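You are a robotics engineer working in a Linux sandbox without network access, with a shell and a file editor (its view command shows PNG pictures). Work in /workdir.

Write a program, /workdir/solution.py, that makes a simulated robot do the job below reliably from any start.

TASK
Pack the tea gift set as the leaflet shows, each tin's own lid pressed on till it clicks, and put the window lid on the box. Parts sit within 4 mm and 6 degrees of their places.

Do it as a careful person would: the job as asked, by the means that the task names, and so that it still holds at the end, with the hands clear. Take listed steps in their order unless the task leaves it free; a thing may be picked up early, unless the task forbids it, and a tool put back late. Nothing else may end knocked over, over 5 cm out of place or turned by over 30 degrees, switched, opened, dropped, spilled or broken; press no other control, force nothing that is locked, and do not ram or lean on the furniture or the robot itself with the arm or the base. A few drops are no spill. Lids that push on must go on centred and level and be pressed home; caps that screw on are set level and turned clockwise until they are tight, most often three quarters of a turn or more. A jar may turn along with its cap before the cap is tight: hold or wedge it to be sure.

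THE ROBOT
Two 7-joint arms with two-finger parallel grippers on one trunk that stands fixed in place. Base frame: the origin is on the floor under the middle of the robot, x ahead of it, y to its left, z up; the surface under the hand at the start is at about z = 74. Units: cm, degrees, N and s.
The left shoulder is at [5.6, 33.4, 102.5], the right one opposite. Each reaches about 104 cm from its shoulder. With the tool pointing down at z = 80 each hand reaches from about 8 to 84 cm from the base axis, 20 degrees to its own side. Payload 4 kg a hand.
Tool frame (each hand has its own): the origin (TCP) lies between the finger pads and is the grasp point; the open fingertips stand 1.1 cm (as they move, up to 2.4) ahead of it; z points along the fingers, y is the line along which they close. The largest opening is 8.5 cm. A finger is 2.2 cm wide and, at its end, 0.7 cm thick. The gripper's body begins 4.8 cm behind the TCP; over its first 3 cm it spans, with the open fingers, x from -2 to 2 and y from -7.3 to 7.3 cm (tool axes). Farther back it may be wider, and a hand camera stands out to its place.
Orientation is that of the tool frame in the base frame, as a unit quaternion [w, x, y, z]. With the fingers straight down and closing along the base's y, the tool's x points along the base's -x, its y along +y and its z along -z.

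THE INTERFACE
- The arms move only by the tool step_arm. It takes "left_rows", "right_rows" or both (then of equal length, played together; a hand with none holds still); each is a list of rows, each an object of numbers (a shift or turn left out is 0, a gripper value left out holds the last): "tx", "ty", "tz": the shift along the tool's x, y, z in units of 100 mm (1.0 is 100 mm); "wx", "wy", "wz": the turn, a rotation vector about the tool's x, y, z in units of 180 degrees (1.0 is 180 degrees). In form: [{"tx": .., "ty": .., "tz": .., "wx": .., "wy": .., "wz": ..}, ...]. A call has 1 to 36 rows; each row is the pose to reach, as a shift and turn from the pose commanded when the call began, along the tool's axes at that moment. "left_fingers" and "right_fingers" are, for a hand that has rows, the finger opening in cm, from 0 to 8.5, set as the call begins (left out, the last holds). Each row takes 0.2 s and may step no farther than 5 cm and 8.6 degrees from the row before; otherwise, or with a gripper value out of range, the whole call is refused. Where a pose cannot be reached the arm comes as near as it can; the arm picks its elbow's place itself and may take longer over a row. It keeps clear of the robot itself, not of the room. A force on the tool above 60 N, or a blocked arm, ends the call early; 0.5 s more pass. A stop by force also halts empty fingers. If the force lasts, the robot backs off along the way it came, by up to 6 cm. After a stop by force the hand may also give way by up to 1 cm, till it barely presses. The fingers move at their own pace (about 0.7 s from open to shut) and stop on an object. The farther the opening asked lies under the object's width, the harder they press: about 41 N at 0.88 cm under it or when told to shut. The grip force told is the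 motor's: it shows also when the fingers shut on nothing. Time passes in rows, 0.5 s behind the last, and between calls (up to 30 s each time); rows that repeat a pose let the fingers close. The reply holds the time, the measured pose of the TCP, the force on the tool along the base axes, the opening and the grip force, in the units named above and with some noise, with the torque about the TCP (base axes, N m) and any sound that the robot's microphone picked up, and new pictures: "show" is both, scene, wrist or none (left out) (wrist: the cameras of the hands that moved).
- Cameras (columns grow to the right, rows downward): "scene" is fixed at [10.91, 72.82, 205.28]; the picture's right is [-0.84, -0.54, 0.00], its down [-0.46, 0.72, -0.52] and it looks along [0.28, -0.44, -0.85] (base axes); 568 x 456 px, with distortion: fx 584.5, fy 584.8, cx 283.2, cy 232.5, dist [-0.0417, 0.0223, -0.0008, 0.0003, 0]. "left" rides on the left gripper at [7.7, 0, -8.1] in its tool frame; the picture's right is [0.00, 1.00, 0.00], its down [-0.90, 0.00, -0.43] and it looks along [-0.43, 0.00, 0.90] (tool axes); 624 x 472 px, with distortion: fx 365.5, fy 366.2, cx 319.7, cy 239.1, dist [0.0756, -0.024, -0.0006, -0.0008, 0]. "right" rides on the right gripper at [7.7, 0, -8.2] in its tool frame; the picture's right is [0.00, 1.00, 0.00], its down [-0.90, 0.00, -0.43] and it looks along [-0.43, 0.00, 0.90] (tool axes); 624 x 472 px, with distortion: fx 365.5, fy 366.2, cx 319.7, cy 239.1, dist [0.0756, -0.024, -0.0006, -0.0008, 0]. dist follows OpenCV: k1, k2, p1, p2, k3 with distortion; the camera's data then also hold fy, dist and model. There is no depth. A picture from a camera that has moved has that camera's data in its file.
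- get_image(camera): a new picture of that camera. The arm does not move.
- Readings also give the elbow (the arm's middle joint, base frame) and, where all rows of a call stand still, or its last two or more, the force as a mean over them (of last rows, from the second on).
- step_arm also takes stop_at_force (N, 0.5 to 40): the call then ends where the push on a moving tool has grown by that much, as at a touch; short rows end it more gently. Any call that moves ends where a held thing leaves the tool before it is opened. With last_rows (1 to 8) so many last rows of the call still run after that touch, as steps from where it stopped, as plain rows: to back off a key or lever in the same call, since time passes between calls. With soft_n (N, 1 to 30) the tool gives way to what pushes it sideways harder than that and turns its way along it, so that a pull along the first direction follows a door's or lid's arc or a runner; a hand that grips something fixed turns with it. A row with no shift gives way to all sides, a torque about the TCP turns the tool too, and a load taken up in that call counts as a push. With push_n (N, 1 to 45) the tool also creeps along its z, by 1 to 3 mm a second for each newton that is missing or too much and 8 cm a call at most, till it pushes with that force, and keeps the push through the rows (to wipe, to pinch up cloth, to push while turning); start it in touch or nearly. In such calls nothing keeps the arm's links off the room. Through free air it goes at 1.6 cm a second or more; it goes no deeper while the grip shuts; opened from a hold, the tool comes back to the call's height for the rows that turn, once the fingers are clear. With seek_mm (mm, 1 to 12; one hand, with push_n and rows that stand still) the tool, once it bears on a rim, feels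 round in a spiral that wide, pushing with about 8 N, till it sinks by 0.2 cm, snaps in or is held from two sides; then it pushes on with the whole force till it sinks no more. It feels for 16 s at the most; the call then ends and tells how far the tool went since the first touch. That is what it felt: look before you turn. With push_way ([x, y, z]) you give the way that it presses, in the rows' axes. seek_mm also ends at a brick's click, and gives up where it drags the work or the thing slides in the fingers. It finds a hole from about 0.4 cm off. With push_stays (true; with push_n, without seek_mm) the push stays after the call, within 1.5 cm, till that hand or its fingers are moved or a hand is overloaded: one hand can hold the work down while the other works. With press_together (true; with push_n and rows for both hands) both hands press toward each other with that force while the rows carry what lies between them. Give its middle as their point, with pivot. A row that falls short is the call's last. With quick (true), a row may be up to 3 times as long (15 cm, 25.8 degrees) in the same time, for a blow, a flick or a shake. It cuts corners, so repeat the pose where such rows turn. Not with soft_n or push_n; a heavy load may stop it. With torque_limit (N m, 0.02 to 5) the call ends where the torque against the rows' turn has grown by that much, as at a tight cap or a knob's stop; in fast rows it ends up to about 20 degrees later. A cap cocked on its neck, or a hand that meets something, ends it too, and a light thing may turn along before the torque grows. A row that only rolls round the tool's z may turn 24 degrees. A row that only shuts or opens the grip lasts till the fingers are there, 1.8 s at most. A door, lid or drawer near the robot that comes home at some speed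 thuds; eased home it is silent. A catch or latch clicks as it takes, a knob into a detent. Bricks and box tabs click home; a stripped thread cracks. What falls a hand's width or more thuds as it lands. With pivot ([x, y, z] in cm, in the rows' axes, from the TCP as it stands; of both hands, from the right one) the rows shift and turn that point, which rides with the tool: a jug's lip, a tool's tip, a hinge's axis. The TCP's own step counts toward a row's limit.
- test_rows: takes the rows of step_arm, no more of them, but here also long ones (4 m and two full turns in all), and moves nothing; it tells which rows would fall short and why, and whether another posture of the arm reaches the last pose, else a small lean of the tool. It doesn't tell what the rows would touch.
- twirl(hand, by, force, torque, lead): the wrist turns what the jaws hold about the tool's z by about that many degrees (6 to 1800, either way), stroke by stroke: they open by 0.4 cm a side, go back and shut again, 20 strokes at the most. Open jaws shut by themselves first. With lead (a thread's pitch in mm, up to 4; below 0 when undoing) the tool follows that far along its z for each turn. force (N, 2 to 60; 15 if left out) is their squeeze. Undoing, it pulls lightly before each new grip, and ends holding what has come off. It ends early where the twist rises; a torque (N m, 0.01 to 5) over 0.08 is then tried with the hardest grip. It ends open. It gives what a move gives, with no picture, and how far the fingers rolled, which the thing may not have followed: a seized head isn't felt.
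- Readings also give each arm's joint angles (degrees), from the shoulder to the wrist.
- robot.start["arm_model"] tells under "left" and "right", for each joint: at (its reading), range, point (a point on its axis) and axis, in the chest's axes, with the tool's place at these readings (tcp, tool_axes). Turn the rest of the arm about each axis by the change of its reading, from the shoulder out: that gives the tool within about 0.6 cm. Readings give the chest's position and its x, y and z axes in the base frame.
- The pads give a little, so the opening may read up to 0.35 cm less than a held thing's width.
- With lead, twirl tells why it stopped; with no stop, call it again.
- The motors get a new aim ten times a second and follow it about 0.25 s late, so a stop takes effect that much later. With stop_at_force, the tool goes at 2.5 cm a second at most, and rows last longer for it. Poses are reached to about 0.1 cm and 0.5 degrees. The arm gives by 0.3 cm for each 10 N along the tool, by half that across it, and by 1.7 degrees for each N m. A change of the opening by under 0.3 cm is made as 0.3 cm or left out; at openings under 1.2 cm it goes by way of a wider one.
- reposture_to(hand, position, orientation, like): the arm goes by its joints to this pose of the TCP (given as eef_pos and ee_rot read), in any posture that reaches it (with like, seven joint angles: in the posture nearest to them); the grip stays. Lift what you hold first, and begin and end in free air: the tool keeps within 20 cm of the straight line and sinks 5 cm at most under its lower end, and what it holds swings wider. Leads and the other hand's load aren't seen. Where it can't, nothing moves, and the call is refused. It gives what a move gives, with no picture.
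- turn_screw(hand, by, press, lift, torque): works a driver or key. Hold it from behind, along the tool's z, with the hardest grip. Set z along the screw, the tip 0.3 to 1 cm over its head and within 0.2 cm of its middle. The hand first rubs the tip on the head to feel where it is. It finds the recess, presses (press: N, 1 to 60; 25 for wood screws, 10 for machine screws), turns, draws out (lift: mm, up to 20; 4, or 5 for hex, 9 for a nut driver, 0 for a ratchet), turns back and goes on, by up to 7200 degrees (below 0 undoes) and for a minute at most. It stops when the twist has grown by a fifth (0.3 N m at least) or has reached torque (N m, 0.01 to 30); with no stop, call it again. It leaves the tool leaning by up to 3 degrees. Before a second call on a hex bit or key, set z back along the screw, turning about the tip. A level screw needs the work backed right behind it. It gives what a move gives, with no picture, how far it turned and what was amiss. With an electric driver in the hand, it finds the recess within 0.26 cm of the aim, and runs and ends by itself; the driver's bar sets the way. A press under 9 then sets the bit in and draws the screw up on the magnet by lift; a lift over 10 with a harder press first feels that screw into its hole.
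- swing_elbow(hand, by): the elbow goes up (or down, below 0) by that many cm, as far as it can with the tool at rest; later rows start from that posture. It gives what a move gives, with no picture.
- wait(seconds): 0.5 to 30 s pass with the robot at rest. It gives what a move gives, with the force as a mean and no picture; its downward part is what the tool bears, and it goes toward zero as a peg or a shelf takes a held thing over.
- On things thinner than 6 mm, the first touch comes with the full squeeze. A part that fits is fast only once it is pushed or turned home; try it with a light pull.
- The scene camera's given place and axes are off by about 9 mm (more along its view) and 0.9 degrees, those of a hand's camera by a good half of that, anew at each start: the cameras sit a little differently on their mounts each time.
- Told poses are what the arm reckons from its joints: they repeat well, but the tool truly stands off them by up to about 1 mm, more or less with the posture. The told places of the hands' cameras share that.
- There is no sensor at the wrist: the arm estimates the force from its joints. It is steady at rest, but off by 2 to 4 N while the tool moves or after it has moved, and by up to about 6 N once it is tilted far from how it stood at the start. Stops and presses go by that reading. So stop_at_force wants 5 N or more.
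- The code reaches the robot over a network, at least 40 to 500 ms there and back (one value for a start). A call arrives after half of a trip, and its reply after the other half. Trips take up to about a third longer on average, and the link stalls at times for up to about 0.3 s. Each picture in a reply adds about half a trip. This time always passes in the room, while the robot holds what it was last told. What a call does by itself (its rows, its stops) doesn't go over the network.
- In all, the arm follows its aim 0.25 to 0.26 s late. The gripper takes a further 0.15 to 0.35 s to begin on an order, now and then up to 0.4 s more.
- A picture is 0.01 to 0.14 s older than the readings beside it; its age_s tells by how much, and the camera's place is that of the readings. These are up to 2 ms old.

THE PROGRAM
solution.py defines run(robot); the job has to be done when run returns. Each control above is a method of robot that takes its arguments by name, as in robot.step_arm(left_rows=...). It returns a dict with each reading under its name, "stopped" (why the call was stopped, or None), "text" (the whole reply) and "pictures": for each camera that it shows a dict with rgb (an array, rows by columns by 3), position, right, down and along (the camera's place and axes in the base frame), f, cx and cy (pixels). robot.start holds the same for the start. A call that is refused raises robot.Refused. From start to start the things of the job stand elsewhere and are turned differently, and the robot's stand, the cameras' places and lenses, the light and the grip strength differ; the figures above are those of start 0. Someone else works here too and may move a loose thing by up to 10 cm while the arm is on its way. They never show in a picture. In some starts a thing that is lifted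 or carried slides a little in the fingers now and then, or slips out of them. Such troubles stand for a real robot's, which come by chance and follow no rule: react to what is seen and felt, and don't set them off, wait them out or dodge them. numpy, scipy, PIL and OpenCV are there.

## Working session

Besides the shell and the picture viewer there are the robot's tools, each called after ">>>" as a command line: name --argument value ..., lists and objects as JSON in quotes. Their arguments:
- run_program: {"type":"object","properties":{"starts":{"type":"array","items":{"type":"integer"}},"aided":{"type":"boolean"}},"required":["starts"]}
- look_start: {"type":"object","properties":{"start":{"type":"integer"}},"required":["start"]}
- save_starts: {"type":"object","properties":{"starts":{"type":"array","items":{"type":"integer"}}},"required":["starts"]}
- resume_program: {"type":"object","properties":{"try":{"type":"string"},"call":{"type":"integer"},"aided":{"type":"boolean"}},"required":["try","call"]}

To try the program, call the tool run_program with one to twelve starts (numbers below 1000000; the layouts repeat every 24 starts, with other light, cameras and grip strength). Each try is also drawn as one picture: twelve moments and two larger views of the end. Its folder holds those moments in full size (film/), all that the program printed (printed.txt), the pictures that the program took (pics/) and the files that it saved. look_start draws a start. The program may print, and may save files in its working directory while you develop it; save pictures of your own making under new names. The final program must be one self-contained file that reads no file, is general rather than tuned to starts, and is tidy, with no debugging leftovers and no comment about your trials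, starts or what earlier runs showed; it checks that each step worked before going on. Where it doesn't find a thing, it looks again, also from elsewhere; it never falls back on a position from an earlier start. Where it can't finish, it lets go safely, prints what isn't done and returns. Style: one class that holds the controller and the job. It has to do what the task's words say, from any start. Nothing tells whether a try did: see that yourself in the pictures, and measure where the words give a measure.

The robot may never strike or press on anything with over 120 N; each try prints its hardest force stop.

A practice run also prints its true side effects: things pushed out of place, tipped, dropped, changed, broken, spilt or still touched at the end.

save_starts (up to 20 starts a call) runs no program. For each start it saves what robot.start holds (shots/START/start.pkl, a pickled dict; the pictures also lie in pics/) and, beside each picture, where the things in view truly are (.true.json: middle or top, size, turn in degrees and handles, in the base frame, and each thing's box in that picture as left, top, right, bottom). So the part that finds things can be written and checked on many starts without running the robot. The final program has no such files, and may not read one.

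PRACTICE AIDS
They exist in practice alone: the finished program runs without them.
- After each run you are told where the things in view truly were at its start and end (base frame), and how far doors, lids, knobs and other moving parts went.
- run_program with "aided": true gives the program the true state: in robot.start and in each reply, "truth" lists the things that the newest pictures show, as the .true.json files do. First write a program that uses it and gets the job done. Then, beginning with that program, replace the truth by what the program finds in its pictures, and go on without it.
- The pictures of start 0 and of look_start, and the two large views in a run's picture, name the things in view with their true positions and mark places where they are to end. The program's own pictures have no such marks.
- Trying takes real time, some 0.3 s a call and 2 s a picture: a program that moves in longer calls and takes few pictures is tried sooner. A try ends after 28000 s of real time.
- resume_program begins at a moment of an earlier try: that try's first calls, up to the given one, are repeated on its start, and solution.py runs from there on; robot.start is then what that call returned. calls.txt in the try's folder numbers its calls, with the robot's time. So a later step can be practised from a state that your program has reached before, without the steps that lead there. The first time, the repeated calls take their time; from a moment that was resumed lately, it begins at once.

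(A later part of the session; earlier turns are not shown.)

>>> run_program --starts '[312,313,314,315,316,317,318,319,320,321,322,323]'

```text
start 312: the program ran to its end; ended at 692 s after 219 calls; force stops 0; side effects: none; picture: runs/046_start312/film.png
truly, at the start (base frame, cm): tea set box middle [50.5, 7.4, 76.0], turned 0.0 degrees; foam insert middle [76.1, 48.8, 75.2], turned -170.0 degrees; jasmine tea tin middle [89.7, -26.2, 76.6], turned 131.0 degrees; oolong tea tin middle [79.5, 24.9, 76.6], turned -120.0 degrees; rose tea tin middle [61.4, -24.8, 76.6], turned 91.0 degrees; smoked tea tin middle [75.7, 34.1, 76.6], turned 36.0 degrees; tasting cup middle [60.5, 33.8, 75.9], turned -26.0 degrees; tasting cup middle [77.2, 3.0, 75.9], turned -138.0 degrees; tasting cup middle [59.1, 22.5, 75.9], turned -84.0 degrees; bamboo scoop middle [43.8, -23.4, 74.9], turned 140.0 degrees; window lid middle [62.9, -45.0, 77.2], turned -19.0 degrees; jasmine tin lid middle [41.6, 22.1, 74.6], turned -66.0 degrees; oolong tin lid middle [56.3, -9.2, 74.6], turned 114.0 degrees; rose tin lid middle [71.8, 13.3, 74.6], turned -77.0 degrees; smoked tin lid middle [67.2, -13.5, 74.6], turned 7.0 degrees
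truly, at the end (base frame, cm): tea set box middle [50.7, 7.3, 76.0], turned 0.0 degrees; foam insert middle [50.7, 7.3, 75.6], turned -180.0 degrees; rose tea tin middle [47.5, 4.0, 77.0], turned 120.0 degrees; smoked tea tin middle [40.9, 4.1, 77.0], turned -6.0 degrees; tasting cup middle [61.2, 10.6, 76.3], turned -139.0 degrees; tasting cup middle [55.4, 10.7, 76.3], turned -168.0 degrees; tasting cup middle [49.5, 10.7, 76.3], turned -102.0 degrees; bamboo scoop middle [41.8, 10.6, 76.9], turned -180.0 degrees; window lid middle [50.8, 7.3, 79.6], turned 0.0 degrees; jasmine tin lid middle [60.6, 4.1, 79.3], turned -78.0 degrees; oolong tin lid middle [54.2, 4.1, 79.3], turned 127.0 degrees; rose tin lid middle [47.5, 4.0, 79.3], turned -100.0 degrees; smoked tin lid middle [40.9, 4.1, 79.3], turned 37.0 degrees
The set is packed and closed.

start 313: the program ran to its end; ended at 624 s after 211 calls; force stops 0; side effects: none; picture: runs/046_start313/film.png
truly, at the start (base frame, cm): tea set box middle [57.7, 3.4, 76.0], turned -91.0 degrees; foam insert middle [66.9, 50.6, 75.2], turned -157.0 degrees; jasmine tea tin middle [73.2, -12.1, 76.6], turned 122.0 degrees; oolong tea tin middle [40.7, 1.6, 76.6], turned -130.0 degrees; rose tea tin middle [81.7, -21.2, 76.6], turned 154.0 degrees; smoked tea tin middle [61.5, 31.7, 76.6], turned -97.0 degrees; tasting cup middle [46.3, 35.3, 75.9], turned -123.0 degrees; tasting cup middle [63.3, -20.6, 75.9], turned -120.0 degrees; tasting cup middle [43.3, 15.4, 75.9], turned -45.0 degrees; bamboo scoop middle [45.4, -10.4, 74.9], turned -63.0 degrees; window lid middle [64.0, -40.9, 77.2], turned 165.0 degrees; jasmine tin lid middle [70.1, 32.9, 74.6], turned -35.0 degrees; oolong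 tin lid middle [54.1, -21.1, 74.6], turned -111.0 degrees; rose tin lid middle [85.8, 34.6, 74.6], turned 102.0 degrees; smoked tin lid middle [72.8, 4.1, 74.6], turned -123.0 degrees
truly, at the end (base frame, cm): tea set box middle [57.8, 3.5, 76.0], turned -90.0 degrees; foam insert middle [57.9, 3.5, 75.6], turned -90.0 degrees; jasmine tea tin middle [61.1, 13.4, 77.0], turned 123.0 degrees; oolong tea tin middle [61.2, 6.9, 77.0], turned -101.0 degrees; rose tea tin middle [61.1, 0.2, 77.0], turned 159.0 degrees; smoked tea tin middle [61.1, -6.4, 77.0], turned -116.0 degrees; tasting cup middle [54.7, 13.8, 76.3], turned -58.0 degrees; tasting cup middle [54.5, 8.1, 76.3], turned -34.0 degrees; bamboo scoop middle [54.4, -5.4, 76.9], turned -90.0 degrees; window lid middle [57.8, 3.5, 79.6], turned -90.0 degrees; jasmine tin lid middle [61.1, 13.4, 79.3], turned -52.0 degrees; oolong tin lid middle [61.2, 6.9, 79.3], turned -87.0 degrees; rose tin lid middle [61.1, 0.2, 79.3], turned 72.0 degrees; smoked tin lid middle [61.1, -6.4, 79.3], turned -135.0 degrees
The set is packed and closed.

start 314: the program ran to its end; ended at 700 s after 236 calls; force stops 0; side effects: none; picture: runs/046_start314/film.png
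truly, at the start (base frame, cm): tea set box middle [50.8, 3.2, 76.0], turned 101.0 degrees; foam insert middle [59.4, 45.0, 75.2], turned 11.0 degrees; jasmine tea tin middle [76.0, -29.4, 76.6], turned 148.0 degrees; oolong tea tin middle [71.7, 27.5, 76.6], turned 170.0 degrees; rose tea tin middle [55.7, -31.5, 76.6], turned 69.0 degrees; smoked tea tin middle [43.0, 23.7, 76.6], turned 97.0 degrees; tasting cup middle [54.2, 22.9, 75.9], turned 91.0 degrees; tasting cup middle [67.8, -30.5, 75.9], turned -27.0 degrees; tasting cup middle [69.3, -7.5, 75.9], turned 136.0 degrees; bamboo scoop middle [42.4, -30.2, 74.9], turned 113.0 degrees; window lid middle [55.5, -49.9, 77.2], turned 160.0 degrees; jasmine tin lid middle [70.4, 2.7, 74.6], turned -104.0 degrees; oolong tin lid middle [70.9, -18.9, 74.6], turned -132.0 degrees; rose tin lid middle [65.4, 12.5, 74.6], turned 96.0 degrees; smoked tin lid middle [88.9, -25.9, 74.6], turned 103.0 degrees
truly, at the end (base frame, cm): tea set box middle [50.8, 3.3, 76.0], turned 102.0 degrees; foam insert middle [50.9, 3.2, 75.6], turned -78.0 degrees; jasmine tea tin middle [51.8, 13.6, 77.0], turned 178.0 degrees; oolong tea tin middle [53.3, 7.2, 77.0], turned -111.0 degrees; rose tea tin middle [54.7, 0.6, 77.0], turned 93.0 degrees; smoked tea tin middle [56.1, -5.7, 77.0], turned 103.0 degrees; tasting cup middle [47.8, 1.4, 76.3], turned 104.0 degrees; tasting cup middle [46.6, 7.0, 76.3], turned -3.0 degrees; tasting cup middle [45.3, 12.7, 76.3], turned -115.0 degrees; bamboo scoop middle [49.4, -6.2, 76.9], turned 102.0 degrees; window lid middle [50.9, 3.4, 79.6], turned -78.0 degrees; jasmine tin lid middle [51.8, 13.6, 79.3], turned -97.0 degrees; oolong tin lid middle [53.3, 7.2, 79.3], turned -108.0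 degrees; rose tin lid middle [54.7, 0.6, 79.3], turned 60.0 degrees; smoked tin lid middle [56.1, -5.7, 79.3], turned 114.0 degrees
rose lid: the fingers didn't get it well
The set is packed and closed.

start 315: the program ran to its end; ended at 803 s after 250 calls; force stops 0; side effects: none; picture: runs/046_start315/film.png
truly, at the start (base frame, cm): tea set box middle [39.7, -2.5, 76.0], turned 10.0 degrees; foam insert middle [59.8, 43.2, 75.2], turned 20.0 degrees; jasmine tea tin middle [68.0, -17.6, 76.6], turned -123.0 degrees; oolong tea tin middle [64.6, 23.4, 76.6], turned 94.0 degrees; rose tea tin middle [82.3, -30.7, 76.6], turned 166.0 degrees; smoked tea tin middle [66.4, 9.3, 76.6], turned -120.0 degrees; tasting cup middle [36.3, 12.5, 75.9], turned 175.0 degrees; tasting cup middle [72.0, -29.9, 75.9], turned 84.0 degrees; tasting cup middle [46.8, 26.9, 75.9], turned -132.0 degrees; bamboo scoop middle [63.3, -4.0, 74.9], turned -98.0 degrees; window lid middle [65.1, -48.9, 77.2], turned 12.0 degrees; jasmine tin lid middle [82.7, 25.2, 74.6], turned -86.0 degrees; oolong tin lid middle [53.8, -17.2, 74.6], turned 81.0 degrees; rose tin lid middle [54.4, 16.4, 74.6], turned 180.0 degrees; smoked tin lid middle [55.8, -24.5, 74.6], turned -10.0 degrees; leaflet middle [86.5, -2.7, 87.3], turned -94.0 degrees
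truly, at the end (base frame, cm): tea set box middle [39.8, -2.6, 76.0], turned 12.0 degrees; foam insert middle [39.9, -2.6, 75.6], turned -168.0 degrees; rose tea tin middle [37.4, -6.3, 77.0], turned 89.0 degrees; smoked tea tin middle [30.8, -7.7, 77.0], turned -114.0 degrees; tasting cup middle [38.0, 0.7, 76.3], turned -167.0 degrees; tasting cup middle [43.7, 1.6, 76.3], turned 126.0 degrees; tasting cup middle [49.5, 2.8, 76.3], turned 47.0 degrees; bamboo scoop middle [30.5, -1.0, 76.9], turned -169.0 degrees; window lid middle [39.8, -2.6, 79.6], turned 12.0 degrees; oolong tin lid middle [43.7, -5.1, 79.3], turned 99.0 degrees; rose tin lid middle [37.4, -6.3, 79.3], turned 167.0 degrees
rose tin: it isn't where it was
The set is packed and closed.

start 316: the program ran to its end; ended at 787 s after 272 calls; force stops 0; side effects: none; picture: runs/046_start316/film.png
truly, at the start (base frame, cm): tea set box middle [58.5, 1.6, 76.0], turned -89.0 degrees; foam insert middle [54.0, 47.6, 75.2], turned -163.0 degrees; jasmine tea tin middle [62.7, -25.9, 76.6], turned 149.0 degrees; oolong tea tin middle [72.5, 11.0, 76.6], turned 99.0 degrees; rose tea tin middle [71.4, -11.7, 76.6], turned 34.0 degrees; smoked tea tin middle [75.6, 32.4, 76.6], turned 170.0 degrees; tasting cup middle [72.2, 19.9, 75.9], turned -149.0 degrees; tasting cup middle [49.4, -28.7, 75.9], turned 123.0 degrees; tasting cup middle [40.6, 10.0, 75.9], turned -138.0 degrees; bamboo scoop middle [46.2, -12.4, 74.9], turned -67.0 degrees; window lid middle [58.0, -45.8, 77.2], turned 173.0 degrees; jasmine tin lid middle [37.0, 29.5, 74.6], turned -92.0 degrees; oolong tin lid middle [56.5, -18.0, 74.6], turned 4.0 degrees; rose tin lid middle [53.7, 23.2,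 74.6], turned -116.0 degrees; smoked tin lid middle [71.3, -27.0, 74.6], turned 139.0 degrees; leaflet middle [88.1, 0.9, 87.3], turned -91.0 degrees
truly, at the end (base frame, cm): tea set box middle [58.5, 1.6, 76.0], turned -89.0 degrees; foam insert middle [58.6, 1.5, 75.6], turned -89.0 degrees; jasmine tea tin middle [61.7, 11.5, 77.0], turned 151.0 degrees; oolong tea tin middle [61.8, 5.0, 77.0], turned 89.0 degrees; rose tea tin middle [61.8, -1.6, 77.0], turned 24.0 degrees; smoked tea tin middle [62.1, -8.2, 77.0], turned 151.0 degrees; tasting cup middle [54.9, 11.9, 76.3], turned 117.0 degrees; tasting cup middle [55.1, 6.1, 76.3], turned 131.0 degrees; tasting cup middle [55.3, 0.2, 76.3], turned -118.0 degrees; bamboo scoop middle [55.4, -7.5, 76.9], turned -89.0 degrees; window lid middle [58.6, 1.6, 79.6], turned -89.0 degrees; jasmine tin lid middle [61.7, 11.5, 79.3], turned -13.0 degrees; oolong tin lid middle [61.8, 5.0, 79.3], turned 17.0 degrees; rose tin lid middle [61.8, -1.6, 79.3], turned -130.0 degrees; smoked tin lid middle [62.1, -8.2, 79.3], turned 158.0 degrees
foam insert: the fingers met something
jasmine tin: it slipped out of the fingers
The set is packed and closed.

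start 317: the program ran to its end; ended at 717 s after 230 calls; force stops 0; side effects: none; picture: runs/046_start317/film.png
truly, at the start (base frame, cm): tea set box middle [46.4, 11.8, 76.0], turned 179.0 degrees; foam insert middle [68.9, 48.0, 75.2], turned 148.0 degrees; jasmine tea tin middle [39.0, -9.2, 76.6], turned 98.0 degrees; oolong tea tin middle [67.4, 26.7, 76.6], turned 105.0 degrees; rose tea tin middle [68.7, -26.3, 76.6], turned -92.0 degrees; smoked tea tin middle [72.7, 16.8, 76.6], turned -91.0 degrees; tasting cup middle [60.2, -2.8, 75.9], turned -139.0 degrees; tasting cup middle [70.8, -10.6, 75.9], turned -117.0 degrees; tasting cup middle [42.1, 33.0, 75.9], turned 91.0 degrees; bamboo scoop middle [51.6, -11.7, 74.9], turned 94.0 degrees; window lid middle [46.7, -44.4, 77.2], turned 0.0 degrees; jasmine tin lid middle [57.9, 27.9, 74.6], turned 115.0 degrees; oolong tin lid middle [71.6, 2.7, 74.6], turned -151.0 degrees; rose tin lid middle [74.7, 28.3, 74.6], turned 175.0 degrees; smoked tin lid middle [43.0, -24.7, 74.6], turned 3.0 degrees
truly, at the end (base frame, cm): tea set box middle [46.5, 11.8, 76.0], turned 179.0 degrees; foam insert middle [46.6, 11.7, 75.6], turned -1.0 degrees; jasmine tea tin middle [36.7, 15.0, 77.0], turned 36.0 degrees; oolong tea tin middle [43.3, 14.8, 77.0], turned 80.0 degrees; rose tea tin middle [49.9, 14.7, 77.0], turned 2.0 degrees; smoked tea tin middle [56.5, 14.7, 77.0], turned -104.0 degrees; tasting cup middle [36.2, 8.5, 76.3], turned -128.0 degrees; tasting cup middle [41.9, 8.3, 76.3], turned -35.0 degrees; tasting cup middle [47.7, 8.2, 76.3], turned 53.0 degrees; bamboo scoop middle [55.4, 8.0, 76.9], turned -1.0 degrees; window lid middle [46.5, 11.7, 79.6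], turned -1.0 degrees; jasmine tin lid middle [36.7, 15.0, 79.3], turned 90.0 degrees; oolong tin lid middle [43.3, 14.8, 79.3], turned -170.0 degrees; rose tin lid middle [49.9, 14.7, 79.3], turned 156.0 degrees; smoked tin lid middle [56.5, 14.7, 79.3], turned 38.0 degrees
window lid: it slipped out of the fingers
The set is packed and closed.

start 318: the program ran to its end; ended at 675 s after 233 calls; force stops 0; side effects: none; picture: runs/046_start318/film.png
truly, at the start (base frame, cm): tea set box middle [59.4, -3.2, 76.0], turned -90.0 degrees; foam insert middle [69.4, 41.4, 75.2], turned 26.0 degrees; jasmine tea tin middle [74.6, -11.7, 76.6], turned -148.0 degrees; oolong tea tin middle [42.8, 28.8, 76.6], turned 121.0 degrees; rose tea tin middle [43.0, -32.0, 76.6], turned 12.0 degrees; smoked tea tin middle [70.0, 18.8, 76.6], turned 71.0 degrees; tasting cup middle [37.9, 12.3, 75.9], turned 124.0 degrees; tasting cup middle [63.0, -23.2, 75.9], turned 42.0 degrees; tasting cup middle [73.7, 1.8, 75.9], turned -115.0 degrees; bamboo scoop middle [42.8, -11.9, 74.9], turned -157.0 degrees; window lid middle [62.6, -50.6, 77.2], turned 2.0 degrees; jasmine tin lid middle [61.5, 19.3, 74.6], turned -118.0 degrees; oolong tin lid middle [53.9, -24.6, 74.6], turned 99.0 degrees; rose tin lid middle [74.2, 10.8, 74.6], turned -168.0 degrees; smoked tin lid middle [66.8, -33.7, 74.6], turned 51.0 degrees
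truly, at the end (base frame, cm): tea set box middle [59.4, -3.2, 76.0], turned -89.0 degrees; foam insert middle [59.5, -3.3, 75.6], turned -89.0 degrees; jasmine tea tin middle [62.6, 6.5, 77.0], turned -143.0 degrees; oolong tea tin middle [62.6, -0.1, 77.0], turned -173.0 degrees; rose tea tin middle [62.7, -6.6, 77.0], turned 25.0 degrees; smoked tea tin middle [62.7, -13.2, 77.0], turned 65.0 degrees; tasting cup middle [56.0, 7.0, 76.3], turned 47.0 degrees; tasting cup middle [56.1, 1.2, 76.3], turned -126.0 degrees; bamboo scoop middle [56.2, -12.2, 76.9], turned -90.0 degrees; window lid middle [59.5, -3.2, 79.6], turned 90.0 degrees; jasmine tin lid middle [62.6, 6.5, 79.3], turned -130.0 degrees; oolong tin lid middle [62.6, -0.1, 79.3], turned 123.0 degrees; rose tin lid middle [62.7, -6.6, 79.3], turned 180.0 degrees; smoked tin lid middle [62.7, -13.2, 79.3], turned 69.0 degrees
window lid: it slipped out of the fingers
The set is packed and closed.

start 319: the program ran to its end; ended at 602 s after 217 calls; force stops 0; side effects: none; picture: runs/046_start319/film.png
truly, at the start (base frame, cm): tea set box middle [61.1, -0.6, 76.0], turned -89.0 degrees; foam insert middle [53.7, 42.0, 75.2], turned -5.0 degrees; jasmine tea tin middle [73.3, -20.7, 76.6], turned 29.0 degrees; oolong tea tin middle [73.8, 14.8, 76.6], turned -160.0 degrees; rose tea tin middle [74.5, 1.4, 76.6], turned -134.0 degrees; smoked tea tin middle [37.5, 24.0, 76.6], turned -90.0 degrees; tasting cup middle [52.1, 19.7, 75.9], turned -145.0 degrees; tasting cup middle [46.5, -1.5, 75.9], turned -10.0 degrees; tasting cup middle [60.9, 19.1, 75.9], turned -79.0 degrees; bamboo scoop middle [55.1, -23.3, 74.9], turned 86.0 degrees; window lid middle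 [63.3, -50.1, 77.2], turned -167.0 degrees; jasmine tin lid middle [64.1, 27.2, 74.6], turned -85.0 degrees; oolong tin lid middle [44.2, -18.1, 74.6], turned -146.0 degrees; rose tin lid middle [75.8, 27.2, 74.6], turned 111.0 degrees; smoked tin lid middle [81.0, -32.8, 74.6], turned 120.0 degrees
truly, at the end (base frame, cm): tea set box middle [61.4, -0.8, 76.0], turned -88.0 degrees; foam insert middle [61.5, -0.9, 75.6], turned -89.0 degrees; jasmine tea tin middle [64.5, 9.2, 77.0], turned 43.0 degrees; oolong tea tin middle [64.7, 2.6, 77.0], turned 179.0 degrees; rose tea tin middle [64.9, -4.0, 77.0], turned -138.0 degrees; smoked tea tin middle [65.0, -10.6, 77.0], turned -130.0 degrees; tasting cup middle [57.9, 9.5, 76.3], turned -149.0 degrees; tasting cup middle [58.2, -2.1, 76.3], turned -28.0 degrees; tasting cup middle [58.0, 3.7, 76.3], turned -77.0 degrees; bamboo scoop middle [58.5, -9.8, 76.9], turned 93.0 degrees; window lid middle [61.5, -0.8, 79.6], turned -88.0 degrees; jasmine tin lid middle [64.5, 9.2, 79.3], turned -101.0 degrees; oolong tin lid middle [64.7, 2.6, 79.3], turned -175.0 degrees; rose tin lid middle [64.9, -4.0, 79.3], turned 83.0 degrees; smoked tin lid middle [65.0, -10.6, 79.3], turned 145.0 degrees
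The set is packed and closed.

start 320: the program ran to its end; ended at 648 s after 236 calls; force stops 0; side effects: none; picture: runs/046_start320/film.png
truly, at the start (base frame, cm): tea set box middle [64.6, 6.3, 76.0], turned -101.0 degrees; foam insert middle [64.8, 50.6, 75.2], turned -177.0 degrees; jasmine tea tin middle [37.8, -6.4, 76.6], turned -84.0 degrees; oolong tea tin middle [39.3, 33.7, 76.6], turned 76.0 degrees; rose tea tin middle [69.5, -17.4, 76.6], turned 18.0 degrees; smoked tea tin middle [64.7, 28.3, 76.6], turned -61.0 degrees; tasting cup middle [82.2, 33.1, 75.9], turned 178.0 degrees; tasting cup middle [77.3, -20.3, 75.9], turned -129.0 degrees; tasting cup middle [49.4, 27.3, 75.9], turned -172.0 degrees; bamboo scoop middle [46.6, -29.2, 74.9], turned -95.0 degrees; window lid middle [65.5, -39.8, 77.2], turned 179.0 degrees; jasmine tin lid middle [73.3, 33.6, 74.6], turned -94.0 degrees; oolong tin lid middle [49.4, -7.8, 74.6], turned -72.0 degrees; rose tin lid middle [47.5, 18.2, 74.6], turned -175.0 degrees; smoked tin lid middle [54.0, -19.8, 74.6], turned -76.0 degrees
truly, at the end (base frame, cm): tea set box middle [64.8, 6.2, 76.0], turned -101.0 degrees; foam insert middle [64.9, 6.2, 75.6], turned -101.0 degrees; jasmine tea tin middle [70.0, 15.3, 77.0], turned -65.0 degrees; oolong tea tin middle [68.7, 8.8, 77.0], turned 100.0 degrees; smoked tea tin middle [66.2, -4.1, 77.0], turned -84.0 degrees; tasting cup middle [63.6, 17.1, 76.3], turned -138.0 degrees; tasting cup middle [62.5, 11.4, 76.3], turned -134.0 degrees; tasting cup middle [61.4, 5.8, 76.3], turned 171.0 degrees; bamboo scoop middle [59.8, -1.9, 76.9], turned 79.0 degrees; window lid middle [64.8, 6.3, 79.6], turned -101.0 degrees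; jasmine tin lid middle [70.0, 15.3, 79.3], turned -105.0 degrees; oolong tin lid middle [68.7, 8.8, 79.3], turned -47.0 degrees; rose tin lid middle [67.5, 2.4, 79.3], turned -167.0 degrees; smoked tin lid middle [66.2, -4.1, 79.3], turned -64.0 degrees
rose tin: it isn't where it was
The set is packed and closed.

start 321: the program ran to its end; ended at 721 s after 242 calls; force stops 0; side effects: none; picture: runs/046_start321/film.png
truly, at the start (base frame, cm): tea set box middle [64.3, -1.0, 76.0], turned -90.0 degrees; foam insert middle [80.8, 36.8, 75.2], turned 163.0 degrees; jasmine tea tin middle [57.5, -35.2, 76.6], turned -179.0 degrees; oolong tea tin middle [47.9, 3.5, 76.6], turned -130.0 degrees; rose tea tin middle [70.9, -22.1, 76.6], turned 146.0 degrees; smoked tea tin middle [49.4, 22.1, 76.6], turned -179.0 degrees; tasting cup middle [61.6, 20.1, 75.9], turned 156.0 degrees; tasting cup middle [78.3, -9.1, 75.9], turned 27.0 degrees; tasting cup middle [80.2, 1.9, 75.9], turned -169.0 degrees; bamboo scoop middle [48.2, -23.7, 74.9], turned -72.0 degrees; window lid middle [66.4, -51.6, 77.2], turned -3.0 degrees; jasmine tin lid middle [71.0, 19.7, 74.6], turned -58.0 degrees; oolong tin lid middle [44.2, -10.8, 74.6], turned -170.0 degrees; rose tin lid middle [59.2, 38.6, 74.6], turned 136.0 degrees; smoked tin lid middle [60.5, -26.0, 74.6], turned 34.0 degrees
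truly, at the end (base frame, cm): tea set box middle [64.6, -1.0, 76.0], turned -89.0 degrees; foam insert middle [64.6, -1.0, 75.6], turned -89.0 degrees; jasmine tea tin middle [67.6, 9.0, 77.0], turned -171.0 degrees; oolong tea tin middle [67.8, 2.5, 77.0], turned -105.0 degrees; rose tea tin middle [68.0, -4.2, 77.0], turned 153.0 degrees; smoked tea tin middle [68.1, -10.8, 77.0], turned 153.0 degrees; tasting cup middle [61.1, 9.4, 76.3], turned 145.0 degrees; tasting cup middle [61.2, 3.4, 76.3], turned -102.0 degrees; bamboo scoop middle [61.4, -9.9, 76.9], turned -89.0 degrees; window lid middle [64.6, -1.0, 79.6], turned 91.0 degrees; jasmine tin lid middle [67.6, 9.0, 79.3], turned -63.0 degrees; oolong tin lid middle [67.8, 2.5, 79.3], turned 155.0 degrees; rose tin lid middle [68.0, -4.2, 79.3], turned 107.0 degrees; smoked tin lid middle [68.1, -10.8, 79.3], turned 47.0 degrees
smoked tin: it isn't where it was
The set is packed and closed.

start 322: the program ran to its end; ended at 614 s after 212 calls; force stops 0; side effects: none; picture: runs/046_start322/film.png
truly, at the start (base frame, cm): tea set box middle [59.8, -1.3, 76.0], turned -88.0 degrees; foam insert middle [76.0, 40.9, 75.2], turned -174.0 degrees; jasmine tea tin middle [78.3, -31.9, 76.6], turned 28.0 degrees; oolong tea tin middle [47.6, 19.3, 76.6], turned 24.0 degrees; rose tea tin middle [72.7, -13.7, 76.6], turned 105.0 degrees; smoked tea tin middle [63.9, 22.3, 76.6], turned 106.0 degrees; tasting cup middle [73.2, 18.8, 75.9], turned -39.0 degrees; tasting cup middle [73.0, 0.9, 75.9], turned -22.0 degrees; tasting cup middle [52.0, 29.2, 75.9], turned 11.0 degrees; bamboo scoop middle [43.7, -9.6, 74.9], turned -174.0 degrees; window lid middle [54.4, -49.0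, 77.2], turned -16.0 degrees; jasmine tin lid middle [86.3, 26.5, 74.6], turned -10.0 degrees; oolong tin lid middle [57.1, -23.6, 74.6], turned -176.0 degrees; rose tin lid middle [38.9, 2.7, 74.6], turned -65.0 degrees; smoked tin lid middle [49.0, -26.9, 74.6], turned -73.0 degrees
truly, at the end (base frame, cm): tea set box middle [60.0, -1.5, 76.0], turned -87.0 degrees; foam insert middle [60.0, -1.6, 75.6], turned -87.0 degrees; jasmine tea tin middle [62.8, 8.5, 77.0], turned 61.0 degrees; oolong tea tin middle [63.2, 2.0, 77.0], turned -75.0 degrees; rose tea tin middle [63.5, -4.7, 77.0], turned 119.0 degrees; smoked tea tin middle [63.8, -11.3, 77.0], turned 103.0 degrees; tasting cup middle [56.2, 8.7, 76.3], turned -131.0 degrees; tasting cup middle [56.8, -2.9, 76.3], turned -25.0 degrees; tasting cup middle [56.4, 2.9, 76.3], turned 7.0 degrees; bamboo scoop middle [57.0, -10.6, 76.9], turned -87.0 degrees; window lid middle [60.0, -1.5, 79.6], turned 93.0 degrees; jasmine tin lid middle [62.8, 8.5, 79.3], turned -42.0 degrees; oolong tin lid middle [63.2, 2.0, 79.3], turned -155.0 degrees; rose tin lid middle [63.5, -4.7, 79.3], turned -87.0 degrees; smoked tin lid middle [63.8, -11.3, 79.3], turned -57.0 degrees
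The set is packed and closed.

start 323: the program ran to its end; ended at 605 s after 210 calls; force stops 0; side effects: none; picture: runs/046_start323/film.png
truly, at the start (base frame, cm): tea set box middle [59.2, -4.1, 76.0], turned -180.0 degrees; foam insert middle [61.9, 39.3, 75.2], turned 17.0 degrees; jasmine tea tin middle [66.7, -26.6, 76.6], turned 154.0 degrees; oolong tea tin middle [74.9, 10.6, 76.6], turned 46.0 degrees; rose tea tin middle [52.8, -29.8, 76.6], turned 63.0 degrees; smoked tea tin middle [85.0, 19.4, 76.6], turned -3.0 degrees; tasting cup middle [58.3, 15.0, 75.9], turned 84.0 degrees; tasting cup middle [75.2, -28.7, 75.9], turned -179.0 degrees; tasting cup middle [65.2, 11.4, 75.9], turned -72.0 degrees; bamboo scoop middle [73.0, -18.1, 74.9], turned 165.0 degrees; window lid middle [68.2, -56.0, 77.2], turned 1.0 degrees; jasmine tin lid middle [70.3, 23.2, 74.6], turned -103.0 degrees; oolong tin lid middle [49.8, -19.2, 74.6], turned 135.0 degrees; rose tin lid middle [45.0, 23.2, 74.6], turned 100.0 degrees; smoked tin lid middle [78.6, -41.4, 74.6], turned -148.0 degrees
truly, at the end (base frame, cm): tea set box middle [59.4, -4.1, 76.0], turned -180.0 degrees; foam insert middle [59.5, -4.1, 75.6], turned 0.0 degrees; jasmine tea tin middle [49.5, -1.0, 77.0], turned 172.0 degrees; oolong tea tin middle [56.1, -0.9, 77.0], turned -38.0 degrees; rose tea tin middle [62.8, -0.8, 77.0], turned 87.0 degrees; smoked tea tin middle [69.5, -0.7, 77.0], turned 57.0 degrees; tasting cup middle [60.7, -7.4, 76.3], turned 72.0 degrees; tasting cup middle [49.1, -7.5, 76.3], turned 135.0 degrees; tasting cup middle [55.0, -7.4, 76.3], turned -84.0 degrees; window lid middle [59.4, -4.1, 79.6], turned 0.0 degrees;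 jasmine tin lid middle [49.5, -1.0, 79.3], turned -132.0 degrees; oolong tin lid middle [56.1, -0.9, 79.3], turned 148.0 degrees; rose tin lid middle [62.8, -0.8, 79.3], turned 119.0 degrees; smoked tin lid middle [69.5, -0.7, 79.3], turned -64.0 degrees
The set is packed and closed.
```

```bash
cd /workdir && cp solution.py good_046.py && cat t28.py && ls runs/046_start315 && python3 t28.py 046
```

```text
"true misses of the packed parts from their places (frame of box / of foam), from the last truth in the logs"
from dv import *
import collections
R=collections.defaultdict(list)
for f in sorted(sum([glob.glob(f'/workdir/runs/{a}*/log.pkl') for a in sys.argv[1:]],[])):
    L=pickle.load(open(f,'rb')); name=f.split('start')[1].split('/')[0]
    es=[e for e in L if pickle.loads(e['state'])['scoop'].packed]
    T=es[0]['reply']['truth']+[t for t in L[-1]['reply']['truth'] if t['name']=='window lid']
    by=collections.defaultdict(list)
    for t in T: by[t['name']].append(t)
    box,foam=by['tea set box'][0],by['foam insert'][0]
    # yaw from the long baseline of the parts is finer than the rounded one
    P={'foam insert':[(0,0)],'window lid':[(0,0)],'bamboo scoop':[SCOOP_POCKET],'tasting cup':CUP_POCKETS}
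    for tea,at in zip(TEA_COLOUR,TIN_POCKETS): P[tea+' tea tin']=P[tea+' tin lid']=[at]
    yaw=box['yaw']+(180 if abs(wrap(box['yaw']-foam['yaw']))>90 else 0)
    B=upright(*box['centre'][:2],0,yaw)
    for n,places in P.items():
        for t in by[n][-1:] if n=='window lid' else by[n]:
            p=apply(inv(B),t['centre'])[:2]; d=min((p-a for a in places),key=norm)
            R[n.split()[-1] if 'window' not in n else 'cover'].append((round(norm(d),2),d.round(2).tolist(),name,t['tilt'],t['centre'][2],(t['yaw']-yaw+90)%180-90 if n in('foam insert','window lid','bamboo scoop') else 0))
for k,v in R.items():
    v.sort(reverse=True); print(k,len(v),'mean',np.mean([x[1] for x in v],0).round(2),'tilt',max(x[3] for x in v),'z',min(x[4] for x in v),max(x[4] for x in v),'yaw',max(abs(x[5]) for x in v),[x[:3] for x in v[:4]])
calls.txt
film
film.png
pics
printed.txt
solution.py
```

View /workdir/runs/046_start315/film.png

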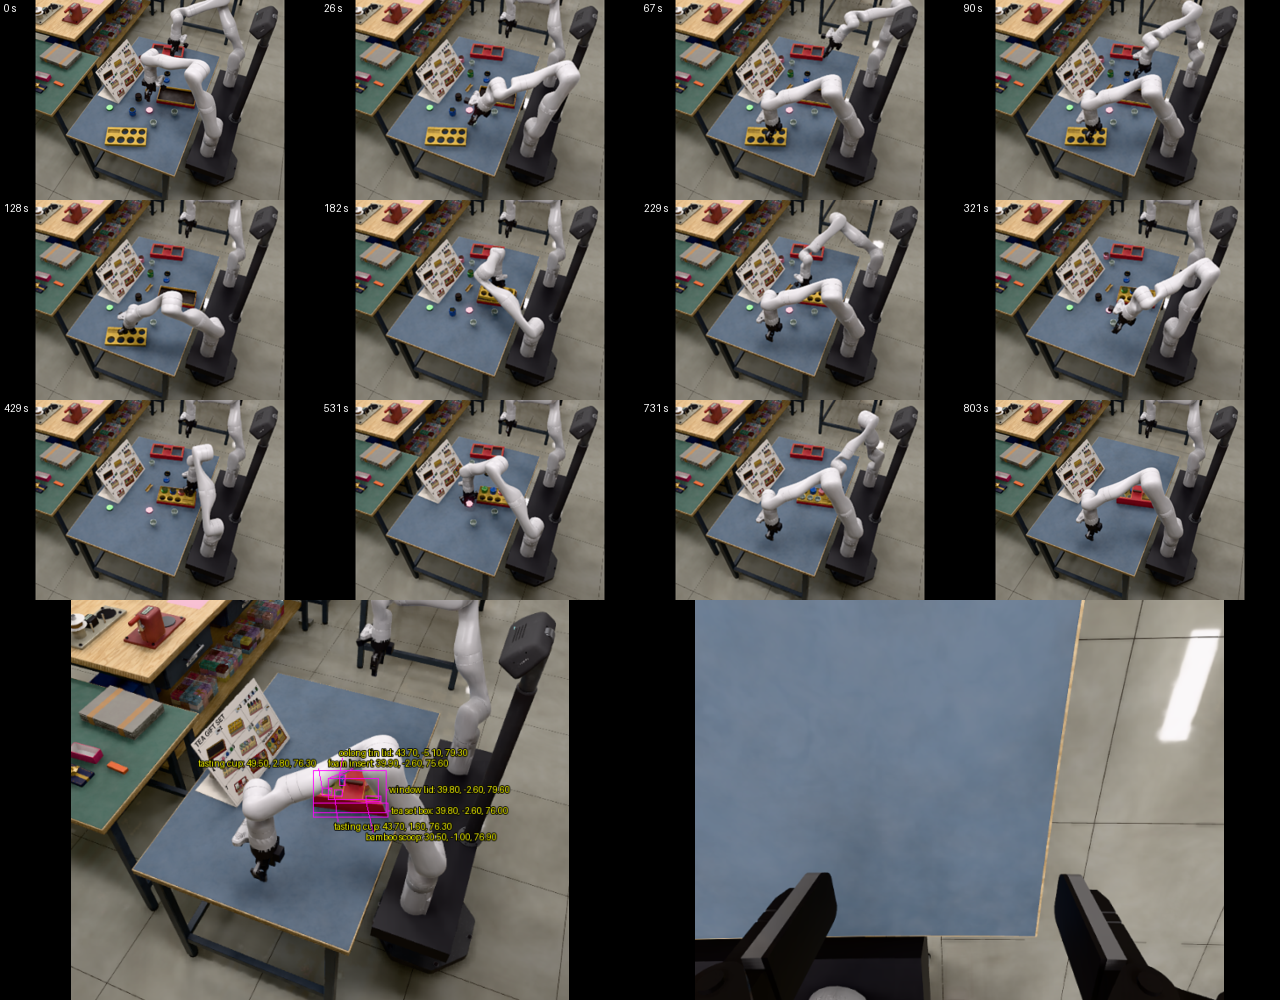

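```bash
cd /workdir
cat dv.py; cat ed.py; cat e5.py; cat resume.py; cat src/z_dev.py; ls -la runs/04[2-5]*/
```

```text
import pickle,sys,glob,time
SRC=''.join(open(f).read() for f in sorted(glob.glob('/workdir/src/[a-y]_*.py')))+open('/workdir/src/z_dev.py').read()
exec(SRC)
print=_print
from mont import mont
def logs(run): return pickle.load(open(glob.glob(f'/workdir/runs/{run}*/log.pkl')[0],'rb'))
def state(e):
    "packer as it was when the picture of this entry was taken"
    s=offline(); vars(s).update(pickle.loads(e["state"]))
    for h in SIDE: s.table_rgb.pop(h,None) if np.ndim(s.table_rgb.get(h))==0 else None
    r=dict(e['reply']); p=dict(r['pictures'][e['hand']]); p['rgb']=cv2.imdecode(p['rgb'],1); r['pictures']={e['hand']:p}; s.reply=r
    return s,s.view(e['hand'])
def entry(L,n): return state([e for e in L if e['n']==n][0])
def bgr(v,mask=True): return np.ascontiguousarray(np.clip(v.rgb[...,::-1]*((0.6+0.4*v.clear[...,None]) if mask else 1),0,255).astype(np.uint8))
def draw(im,v,pts,c=(0,255,0),r=8):
    for p in np.clip(project(v,pts),-2000,2000): cv2.circle(im,(int(round(p[0]*8)),int(round(p[1]*8))),r,c,-1,cv2.LINE_AA,3)
def model(im,v,kind,pose,c=(0,255,0)): draw(im,v,apply(pose,(edges_of(kind,v,pose) if isinstance(kind,str) else kind)[:,:3]),c)
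def surveys(only=None):
    "yields (name, {hand: [replies: 4 overview + 3 close]}, truth list)"
    from lib_truth import truth
    seen=set()
    for f in sorted(glob.glob('/workdir/runs/*/log.pkl'),reverse=True):
        name=f.split('/')[-2]; n=int(name.split('start')[1])
        if n in seen or int(name[:3])<15 or (only and n not in only): continue
        L=pickle.load(open(f,'rb')); S={}
        for h in SIDE:
            es=[e for e in L if e['hand']==h][:7]
            if len(es)<7 or es[0]['n']>40 or abs(es[0]['reply'][h+'_eef_pos'][2]-111.3)>1: continue
            S[h]=[]
            for e in es:
                r=dict(e['reply']); p=dict(r['pictures'][h]); p['rgb']=cv2.imdecode(p['rgb'],1); r['pictures']={h:p}; S[h].append(r)
        if not S or L[0]['n']>10: continue
        seen.add(n); yield name,S,truth(n)
    for i in (0,1,2,3,5,7,11,13,17,19,21,22):
        if only and i not in only: continue
        X=pickle.load(open(f'/workdir/runs/008_start{i}/shots.pkl','rb'))
        yield f'008_start{i}',{h:[r for t,hh,r in X if hh==h] for h in SIDE},truth(i)
def offline():
    s=TeaSetPacker.__new__(TeaSetPacker)
    s.tool=lambda h: TeaSetPacker.tool(s,h)
    class R: start={f'{h}_{k}':v for h in SIDE for k,v in (('ee_rot',[0,0,1,0]),('eef_pos',[50,0,100]))}
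    TeaSetPacker.__init__(s,R); return s
def view_of(s,r,h): s.reply=r; return s.view(h)
def show_fit(v,kind,found,r=110,size=440):
    "crop with model points: green matched, red not"
    im=bgr(v); c=project(v,apply(found.pose,(0,0,height(kind)/2))).astype(int); k=size/(2*r)
    im=cv2.resize(np.pad(im,((r+300,r+300),(r+300,r+300),(0,0)))[c[1]+300:c[1]+300+2*r,c[0]+300:c[0]+300+2*r],(size,size),interpolation=cv2.INTER_CUBIC)
    for pts,col in ((edges_of(kind,v,found.pose)[:,:3],(0,0,255)),(np.vstack([m[1] for m in found.matches if m[0] is v]+[np.zeros((0,3))]),(0,255,0))):
        for p in (project(v,apply(found.pose,pts))-c+r+0.5)*k: cv2.circle(im,tuple(int(x) for x in np.clip(p,-999,9999)),1,col,-1)
    cv2.putText(im,f'{found.quality:.2f}',(5,20),0,0.6,(255,255,255),2); return im
def out(ims,n=4):
    import os; os.system('rm -f /workdir/view/a.png'); ims=list(ims); ims+=[ims[0]*0]*(-len(ims)%n if len(ims)>n else 0)
    cv2.imwrite('/workdir/view/a.png',np.vstack([np.hstack(ims[i:i+n]) for i in range(0,len(ims),n)]))
A,B,C,D,Z=['/workdir/src/'+n for n in ('a_geometry.py','b_vision.py','c_planning.py','d_packer.py','z_dev.py')]
def sub(f,a,b):
    s=open(f).read(); assert s.count(a)==1,(f,a,s.count(a)); open(f,'w').write(s.replace(a,b))
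def cut(f,a,b,new):
    "replace from the start of a up to the start of b"
    s=open(f).read(); assert s.count(a)==1,(a,s.count(a)); i=s.index(a); j=s.index(b,i); open(f,'w').write(s[:i]+new+s[j:])
def exp(self):
    part = self.load.part; self.release(0.5); part.packed = True; part.pose = self.place_of(part)
    rng = np.random.default_rng(SEED)
    for k, lid in enumerate(self.lids.values()):
        self.fetch(lid); hand, hold = self.load.hand, self.load.hold
        if k % 2 == 0:
            cups = sorted(self.cups, key=lambda c: apart(c.pose, lid.pose)); a = rng.uniform(0, 360)
            spot = apply(cups[0].pose @ upright(0, 0, 0, a), (rng.uniform(2.3, 4), 0, 0))
        elif k == 1: spot = apply(self.box.pose, (rng.uniform(-10, 10), rng.choice((-1, 1)) * rng.uniform(7, 9), 0))
        else: spot = apply(self.box.pose, (rng.uniform(-12, 12), rng.uniform(-5, 2), 0))
        goal = best_variant(hand, "lid", frame((*spot[:2], 81.4)), hold, 6, [self.leaflet])[1] @ hold.tool
        self.travel(hand, goal); self.load = None
        self.play(hand, [self.aim[hand]] * 8, fingers=7.5, look=True); self.view(hand)
        self.say("SAB", lid.name, spot[:2], [(t["centre"], t["tilt"]) for t in self.reply["truth"] if t["name"] == f"{lid.tea} tin lid"], apply(inv(self.box.pose), spot)[:2])
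        lid.pose = None
    if GO_ON:
        self.survey = lambda: None
        self.run()
"""usage: resume.py RUN N exp.py -> solution.py that restores the packer's state at picture N and runs exp(self)"""
import sys,base64,zlib,subprocess,pickle,glob
run,n,exp=sys.argv[1],int(sys.argv[2]),sys.argv[3]
L=pickle.load(open(glob.glob(f'/workdir/runs/{run}*/log.pkl')[0],'rb'))
st=[e for e in L if e['n']==n][0]['state']
subprocess.run(['./build.sh','dev'])
open('solution.py','a').write(f'''
import base64,zlib
{open(exp).read()}
def run(robot):
    global DEVLOG
    DEVLOG = open("dev.txt", "w")
    packer = LAST.packer = Dev(robot)
    vars(packer).update(pickle.loads(zlib.decompress(base64.b64decode({base64.b64encode(zlib.compress(st))!r}))))
    try:
        exp(packer)
    except Exception:
        traceback.print_exc(file=__import__("sys").stdout)
    pickle.dump(packer.log, open("log.pkl", "wb"))
''')


# ---- development only
import pickle, time, traceback
np.set_printoptions(precision=2, suppress=True, linewidth=200)
NAMES = {"foam": "foam insert", "cup": "tasting cup", "scoop": "bamboo scoop", "cover": "window lid", "box": "tea set box"}
def true_of(self, part, pose):
    name = NAMES.get(part.kind) or (f"{part.tea} tea tin" if part.kind == "tin" else f"{part.tea} tin lid")
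    ts = [t for t in self.reply.get("truth", []) if t["name"] == name]
    if not ts: return "?"
    mid = apply(pose, (0, 0, height(part.kind) / 2))
    t = min(ts, key=lambda t: norm(mid - t["centre"]))
    e = mid - t["centre"]
    s = f"{e}"
    if part.kind not in ROUND: s += f" dyaw {(yaw_of(pose) - t['yaw'] + 90) % 180 - 90:.1f}"
    return s + f" tilt {np.degrees(np.arccos(min(pose[2,2],1))):.1f}/{t['tilt']}"
_print = print
def print(*a, **k):
    _print(*a, **k)
    if "file" not in k: _print("!!", *a, file=DEVLOG, flush=True)
DEVLOG = None
LAST = Record(found=None, packer=None)
_fit_widely, _fit = fit_widely, fit
def _noted(f):
    def g(*a, **k):
        import sys
        found = f(*a, **k); fr = sys._getframe(1); who = fr.f_code.co_name
        if LAST.packer and who in ("inspect", "take", "measure_target") and (who != "measure_target" or f is _fit): LAST.packer.note(fr.f_locals["part"], found, who)
        if who == "sight_load": LAST.found = found
        return found
    return g
fit_widely, fit = _noted(fit_widely), _noted(fit)
class Dev(TeaSetPacker):
    def __init__(self, robot):
        self.log = []; self.n = 0
        super().__init__(robot)
    def say(self, *a): print(f"[{self.n} {self.reply['time']:.0f}]", *a, file=DEVLOG, flush=True)
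    def play(self, hand, poses, fingers=None, look=False, **options):
        try:
            return super().play(hand, poses, fingers, look, **options)
        finally:
            r = self.reply
            if "left the tool" in (r["stopped"] or ""): self.say("  DROP", [(t["name"], t["centre"], t["tilt"]) for t in r.get("truth", []) if t["tilt"] > 2 or norm(np.subtract(t["centre"], self.tool(hand)[:3, 3])[:2]) < 7])
            extra = {k: v for k, v in r.items() if k not in self.robot.start and "joints allow" not in k and "mean" not in k and k != "truth" and "stopped" not in k}
            e = self.tool(hand)[:3, 3] - poses[-1][:3, 3]
            if extra or r["stopped"] or (norm(e) > 0.3 and self.gap(hand) > 0.5):
                self.say("   ", hand, "at", self.tool(hand)[:3, 3], "e", e, "F", r[hand + "_ft_force"], (r["stopped"] or "").replace("the force on the tool changed by as much as was asked; the commanded pose now lies on the row's line, as far along as the tool got", "touch")[28:150], extra or "")
    def view(self, hand):
        if not self.log or self.log[-1]["n"] != self.n:
            r = dict(self.reply); p = dict(r["pictures"][hand]); p["rgb"] = cv2.imencode(".jpg", p["rgb"], [1, 96, cv2.IMWRITE_JPEG_SAMPLING_FACTOR, cv2.IMWRITE_JPEG_SAMPLING_FACTOR_444])[1]; r["pictures"] = {hand: p}
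            state = {k: v for k, v in vars(self).items() if k not in ("robot", "reply", "log", "nudges", "rng") and not callable(v)}
            self.log.append(dict(n=self.n, hand=hand, reply=r, state=pickle.dumps(state)))
        return super().view(hand)
    def calibrate(self, hand, views):
        super().calibrate(hand, views)
        self.say("calib", hand, self.correction[hand], true_of(self, self.box, self.box.pose))
    def take(self, part, plan):
        self.say("TAKE", part.name, plan.hand, "tilt", round(np.degrees(np.arcsin((plan.pose @ plan.hold.tool)[2, 0]))), "lean", turn_of(plan.hold.lean), "from", part.pose[:3, 3], f"cost {plan.cost:.1f}")
        super().take(part, plan)
    def sight_load(self, view):
        seen = super().sight_load(view); part, hand, hold = self.load.part, self.load.hand, self.load.hold
        if seen is None: self.say("  load NOT SEEN", f"q {LAST.found.quality:.2f}", "gap", self.gap(hand), true_of(self, part, self.tool(hand) @ inv(hold.tool))); return seen
        d = hold.seen @ inv(seen)
        self.say("  load q", f"{LAST.found.quality:.2f}", "moved", d[:3, 3], turn_of(d).round(1), "| fit", true_of(self, part, self.tool(hand) @ inv(seen)), "| before", true_of(self, part, self.tool(hand) @ inv(hold.tool)), "gap", self.gap(hand))
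        return seen
    def note(self, part, found, who):
        self.say("  note", part.name, f"q {found.quality:.2f}", (found.pose - part.pose)[:3, 3] if not self.load else "", f"tilt {np.degrees(np.arccos(min(1, found.pose[2, 2]))):.1f}", who, f"high {(apply(found.pose, BODY[part.kind]) - apply(part.pose, BODY[part.kind]))[:, 2].max():.2f}" if who == "inspect" else "")
    def call(self, control, **arguments):
        self.n += 1
        super().call(control, **arguments)
        if "position" in arguments:
            h = arguments["hand"]; e = self.tool(h)[:3, 3] - arguments["position"]
            if norm(e) > 0.2 or self.reply["stopped"] or abs(self.reply[h + "_joint angles"][0]) > 60: self.say("  swing", h, e, self.reply[h + "_joint angles"], self.reply["stopped"])
    def take_stock(self, views, lost=None):
        super().take_stock(views, lost)
        self.say("STOCK", "box", true_of(self, self.box, self.box.pose), "missing", [p.name for p in self.parts if p.pose is None], "lost", lost and lost.pose is not None and (lost.name, lost.pose[:3, 3], round(np.degrees(np.arccos(min(1, lost.pose[2, 2]))), 1)))
    def set_down(self):
        part = self.load.part; super().set_down(); h = self.working
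        self.say("  SET DOWN", part.name, self.tool(h)[:3, 3], "heading", round(yaw_of(self.tool(h))), self.reply[h + "_joint angles"])
    def dip_foam(self, target):
        a = super().dip_foam(target); self.say("  dip in", a, apply(inv(target) @ self.foam.pose, [(13.6, 6.7, 0), (13.6, -6.7, 0), (-13.6, 6.7, 0), (-13.6, -6.7, 0)])[:, 2]); return a
    def release(self, play):
        part = self.load.part; super().release(play)
        if part.kind == "scoop": self.reply = {**self.reply, "truth": self.robot.get_image(camera=self.working).get("truth", [])}; self.say("  scoop rests", [(t["centre"], t["tilt"]) for t in self.reply["truth"] if "scoop" in t["name"]])
    def measure_target(self, view):
        t = super().measure_target(view); part = self.load.part
        s = ""
        if part.kind == "lid": s = true_of(self, self.tins[part.tea], raised(t, -4.3))
        elif part.kind in POCKET_SIZE: s = true_of(self, self.foam, t @ upright(*np.negative(part.pocket), 0.4 - SEAT_HEIGHT[part.kind]))
        self.say("  target box-true", true_of(self, self.box, self.box.pose), "| local", (t - self.place_of(part))[:2, 3], "| local-true", s)
        return t
def run(robot):
    global DEVLOG
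    DEVLOG = open("dev.txt", "w")
    packer = LAST.packer = Dev(robot)
    try:
        packer.run()
    except Exception:
        traceback.print_exc(file=__import__("sys").stdout)
    packer.say("END", [p.name for p in packer.parts if not p.packed], f"cpu {time.process_time():.0f}")
    pickle.dump(packer.log, open("log.pkl", "wb"))
runs/042_start161/:
total 2884
drwxr-xr-x   4 agent agent    4096 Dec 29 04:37 .
drwxr-xr-x 141 agent agent    4096 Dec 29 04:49 ..
-rw-r--r--   1 agent agent    2300 Jan  1  1970 calls.txt
-rw-r--r--   1 agent agent    1460 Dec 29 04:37 dev.txt
drwxr-xr-x   2 agent agent    4096 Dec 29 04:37 film
-rw-r--r--   1 agent agent 1398818 Jan  1  1970 film.png
-rw-r--r--   1 agent agent 1440965 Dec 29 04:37 log.pkl
drwxr-xr-x   2 agent agent    4096 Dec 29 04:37 pics
-rw-r--r--   1 agent agent       0 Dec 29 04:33 printed.txt
-rw-r--r--   1 agent agent   83630 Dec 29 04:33 solution.py

runs/043_start161/:
total 2600
drwxr-xr-x   4 agent agent    4096 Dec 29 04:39 .
drwxr-xr-x 141 agent agent    4096 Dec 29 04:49 ..
-rw-r--r--   1 agent agent    2300 Jan  1  1970 calls.txt
-rw-r--r--   1 agent agent    1453 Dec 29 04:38 dev.txt
drwxr-xr-x   2 agent agent    4096 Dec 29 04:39 film
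-rw-r--r--   1 agent agent 1131031 Jan  1  1970 film.png
-rw-r--r--   1 agent agent 1414393 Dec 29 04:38 log.pkl
drwxr-xr-x   2 agent agent    4096 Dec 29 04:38 pics
-rw-r--r--   1 agent agent       0 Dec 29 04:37 printed.txt
-rw-r--r--   1 agent agent   83630 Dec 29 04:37 solution.py

runs/044_start161/:
total 3516
drwxr-xr-x   4 agent agent    4096 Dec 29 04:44 .
drwxr-xr-x 141 agent agent    4096 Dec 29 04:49 ..
-rw-r--r--   1 agent agent    3099 Jan  1  1970 calls.txt
-rw-r--r--   1 agent agent      86 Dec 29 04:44 dev.txt
drwxr-xr-x   2 agent agent    4096 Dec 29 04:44 film
-rw-r--r--   1 agent agent 1443198 Jan  1  1970 film.png
-rw-r--r--   1 agent agent 2039915 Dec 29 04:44 log.pkl
drwxr-xr-x   2 agent agent    4096 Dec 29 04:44 pics
-rw-r--r--   1 agent agent       0 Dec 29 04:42 printed.txt
-rw-r--r--   1 agent agent   82038 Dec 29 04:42 solution.py

runs/045_start161/:
total 3456
drwxr-xr-x   4 agent agent    4096 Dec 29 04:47 .
drwxr-xr-x 141 agent agent    4096 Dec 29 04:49 ..
-rw-r--r--   1 agent agent    3099 Jan  1  1970 calls.txt
-rw-r--r--   1 agent agent       0 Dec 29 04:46 dev.txt
drwxr-xr-x   2 agent agent    4096 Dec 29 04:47 film
-rw-r--r--   1 agent agent 1389636 Jan  1  1970 film.png
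-rw-r--r--   1 agent agent 2037127 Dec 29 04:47 log.pkl
drwxr-xr-x   2 agent agent    4096 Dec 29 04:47 pics
-rw-r--r--   1 agent agent       0 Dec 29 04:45 printed.txt
-rw-r--r--   1 agent agent   82022 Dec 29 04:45 solution.py
```

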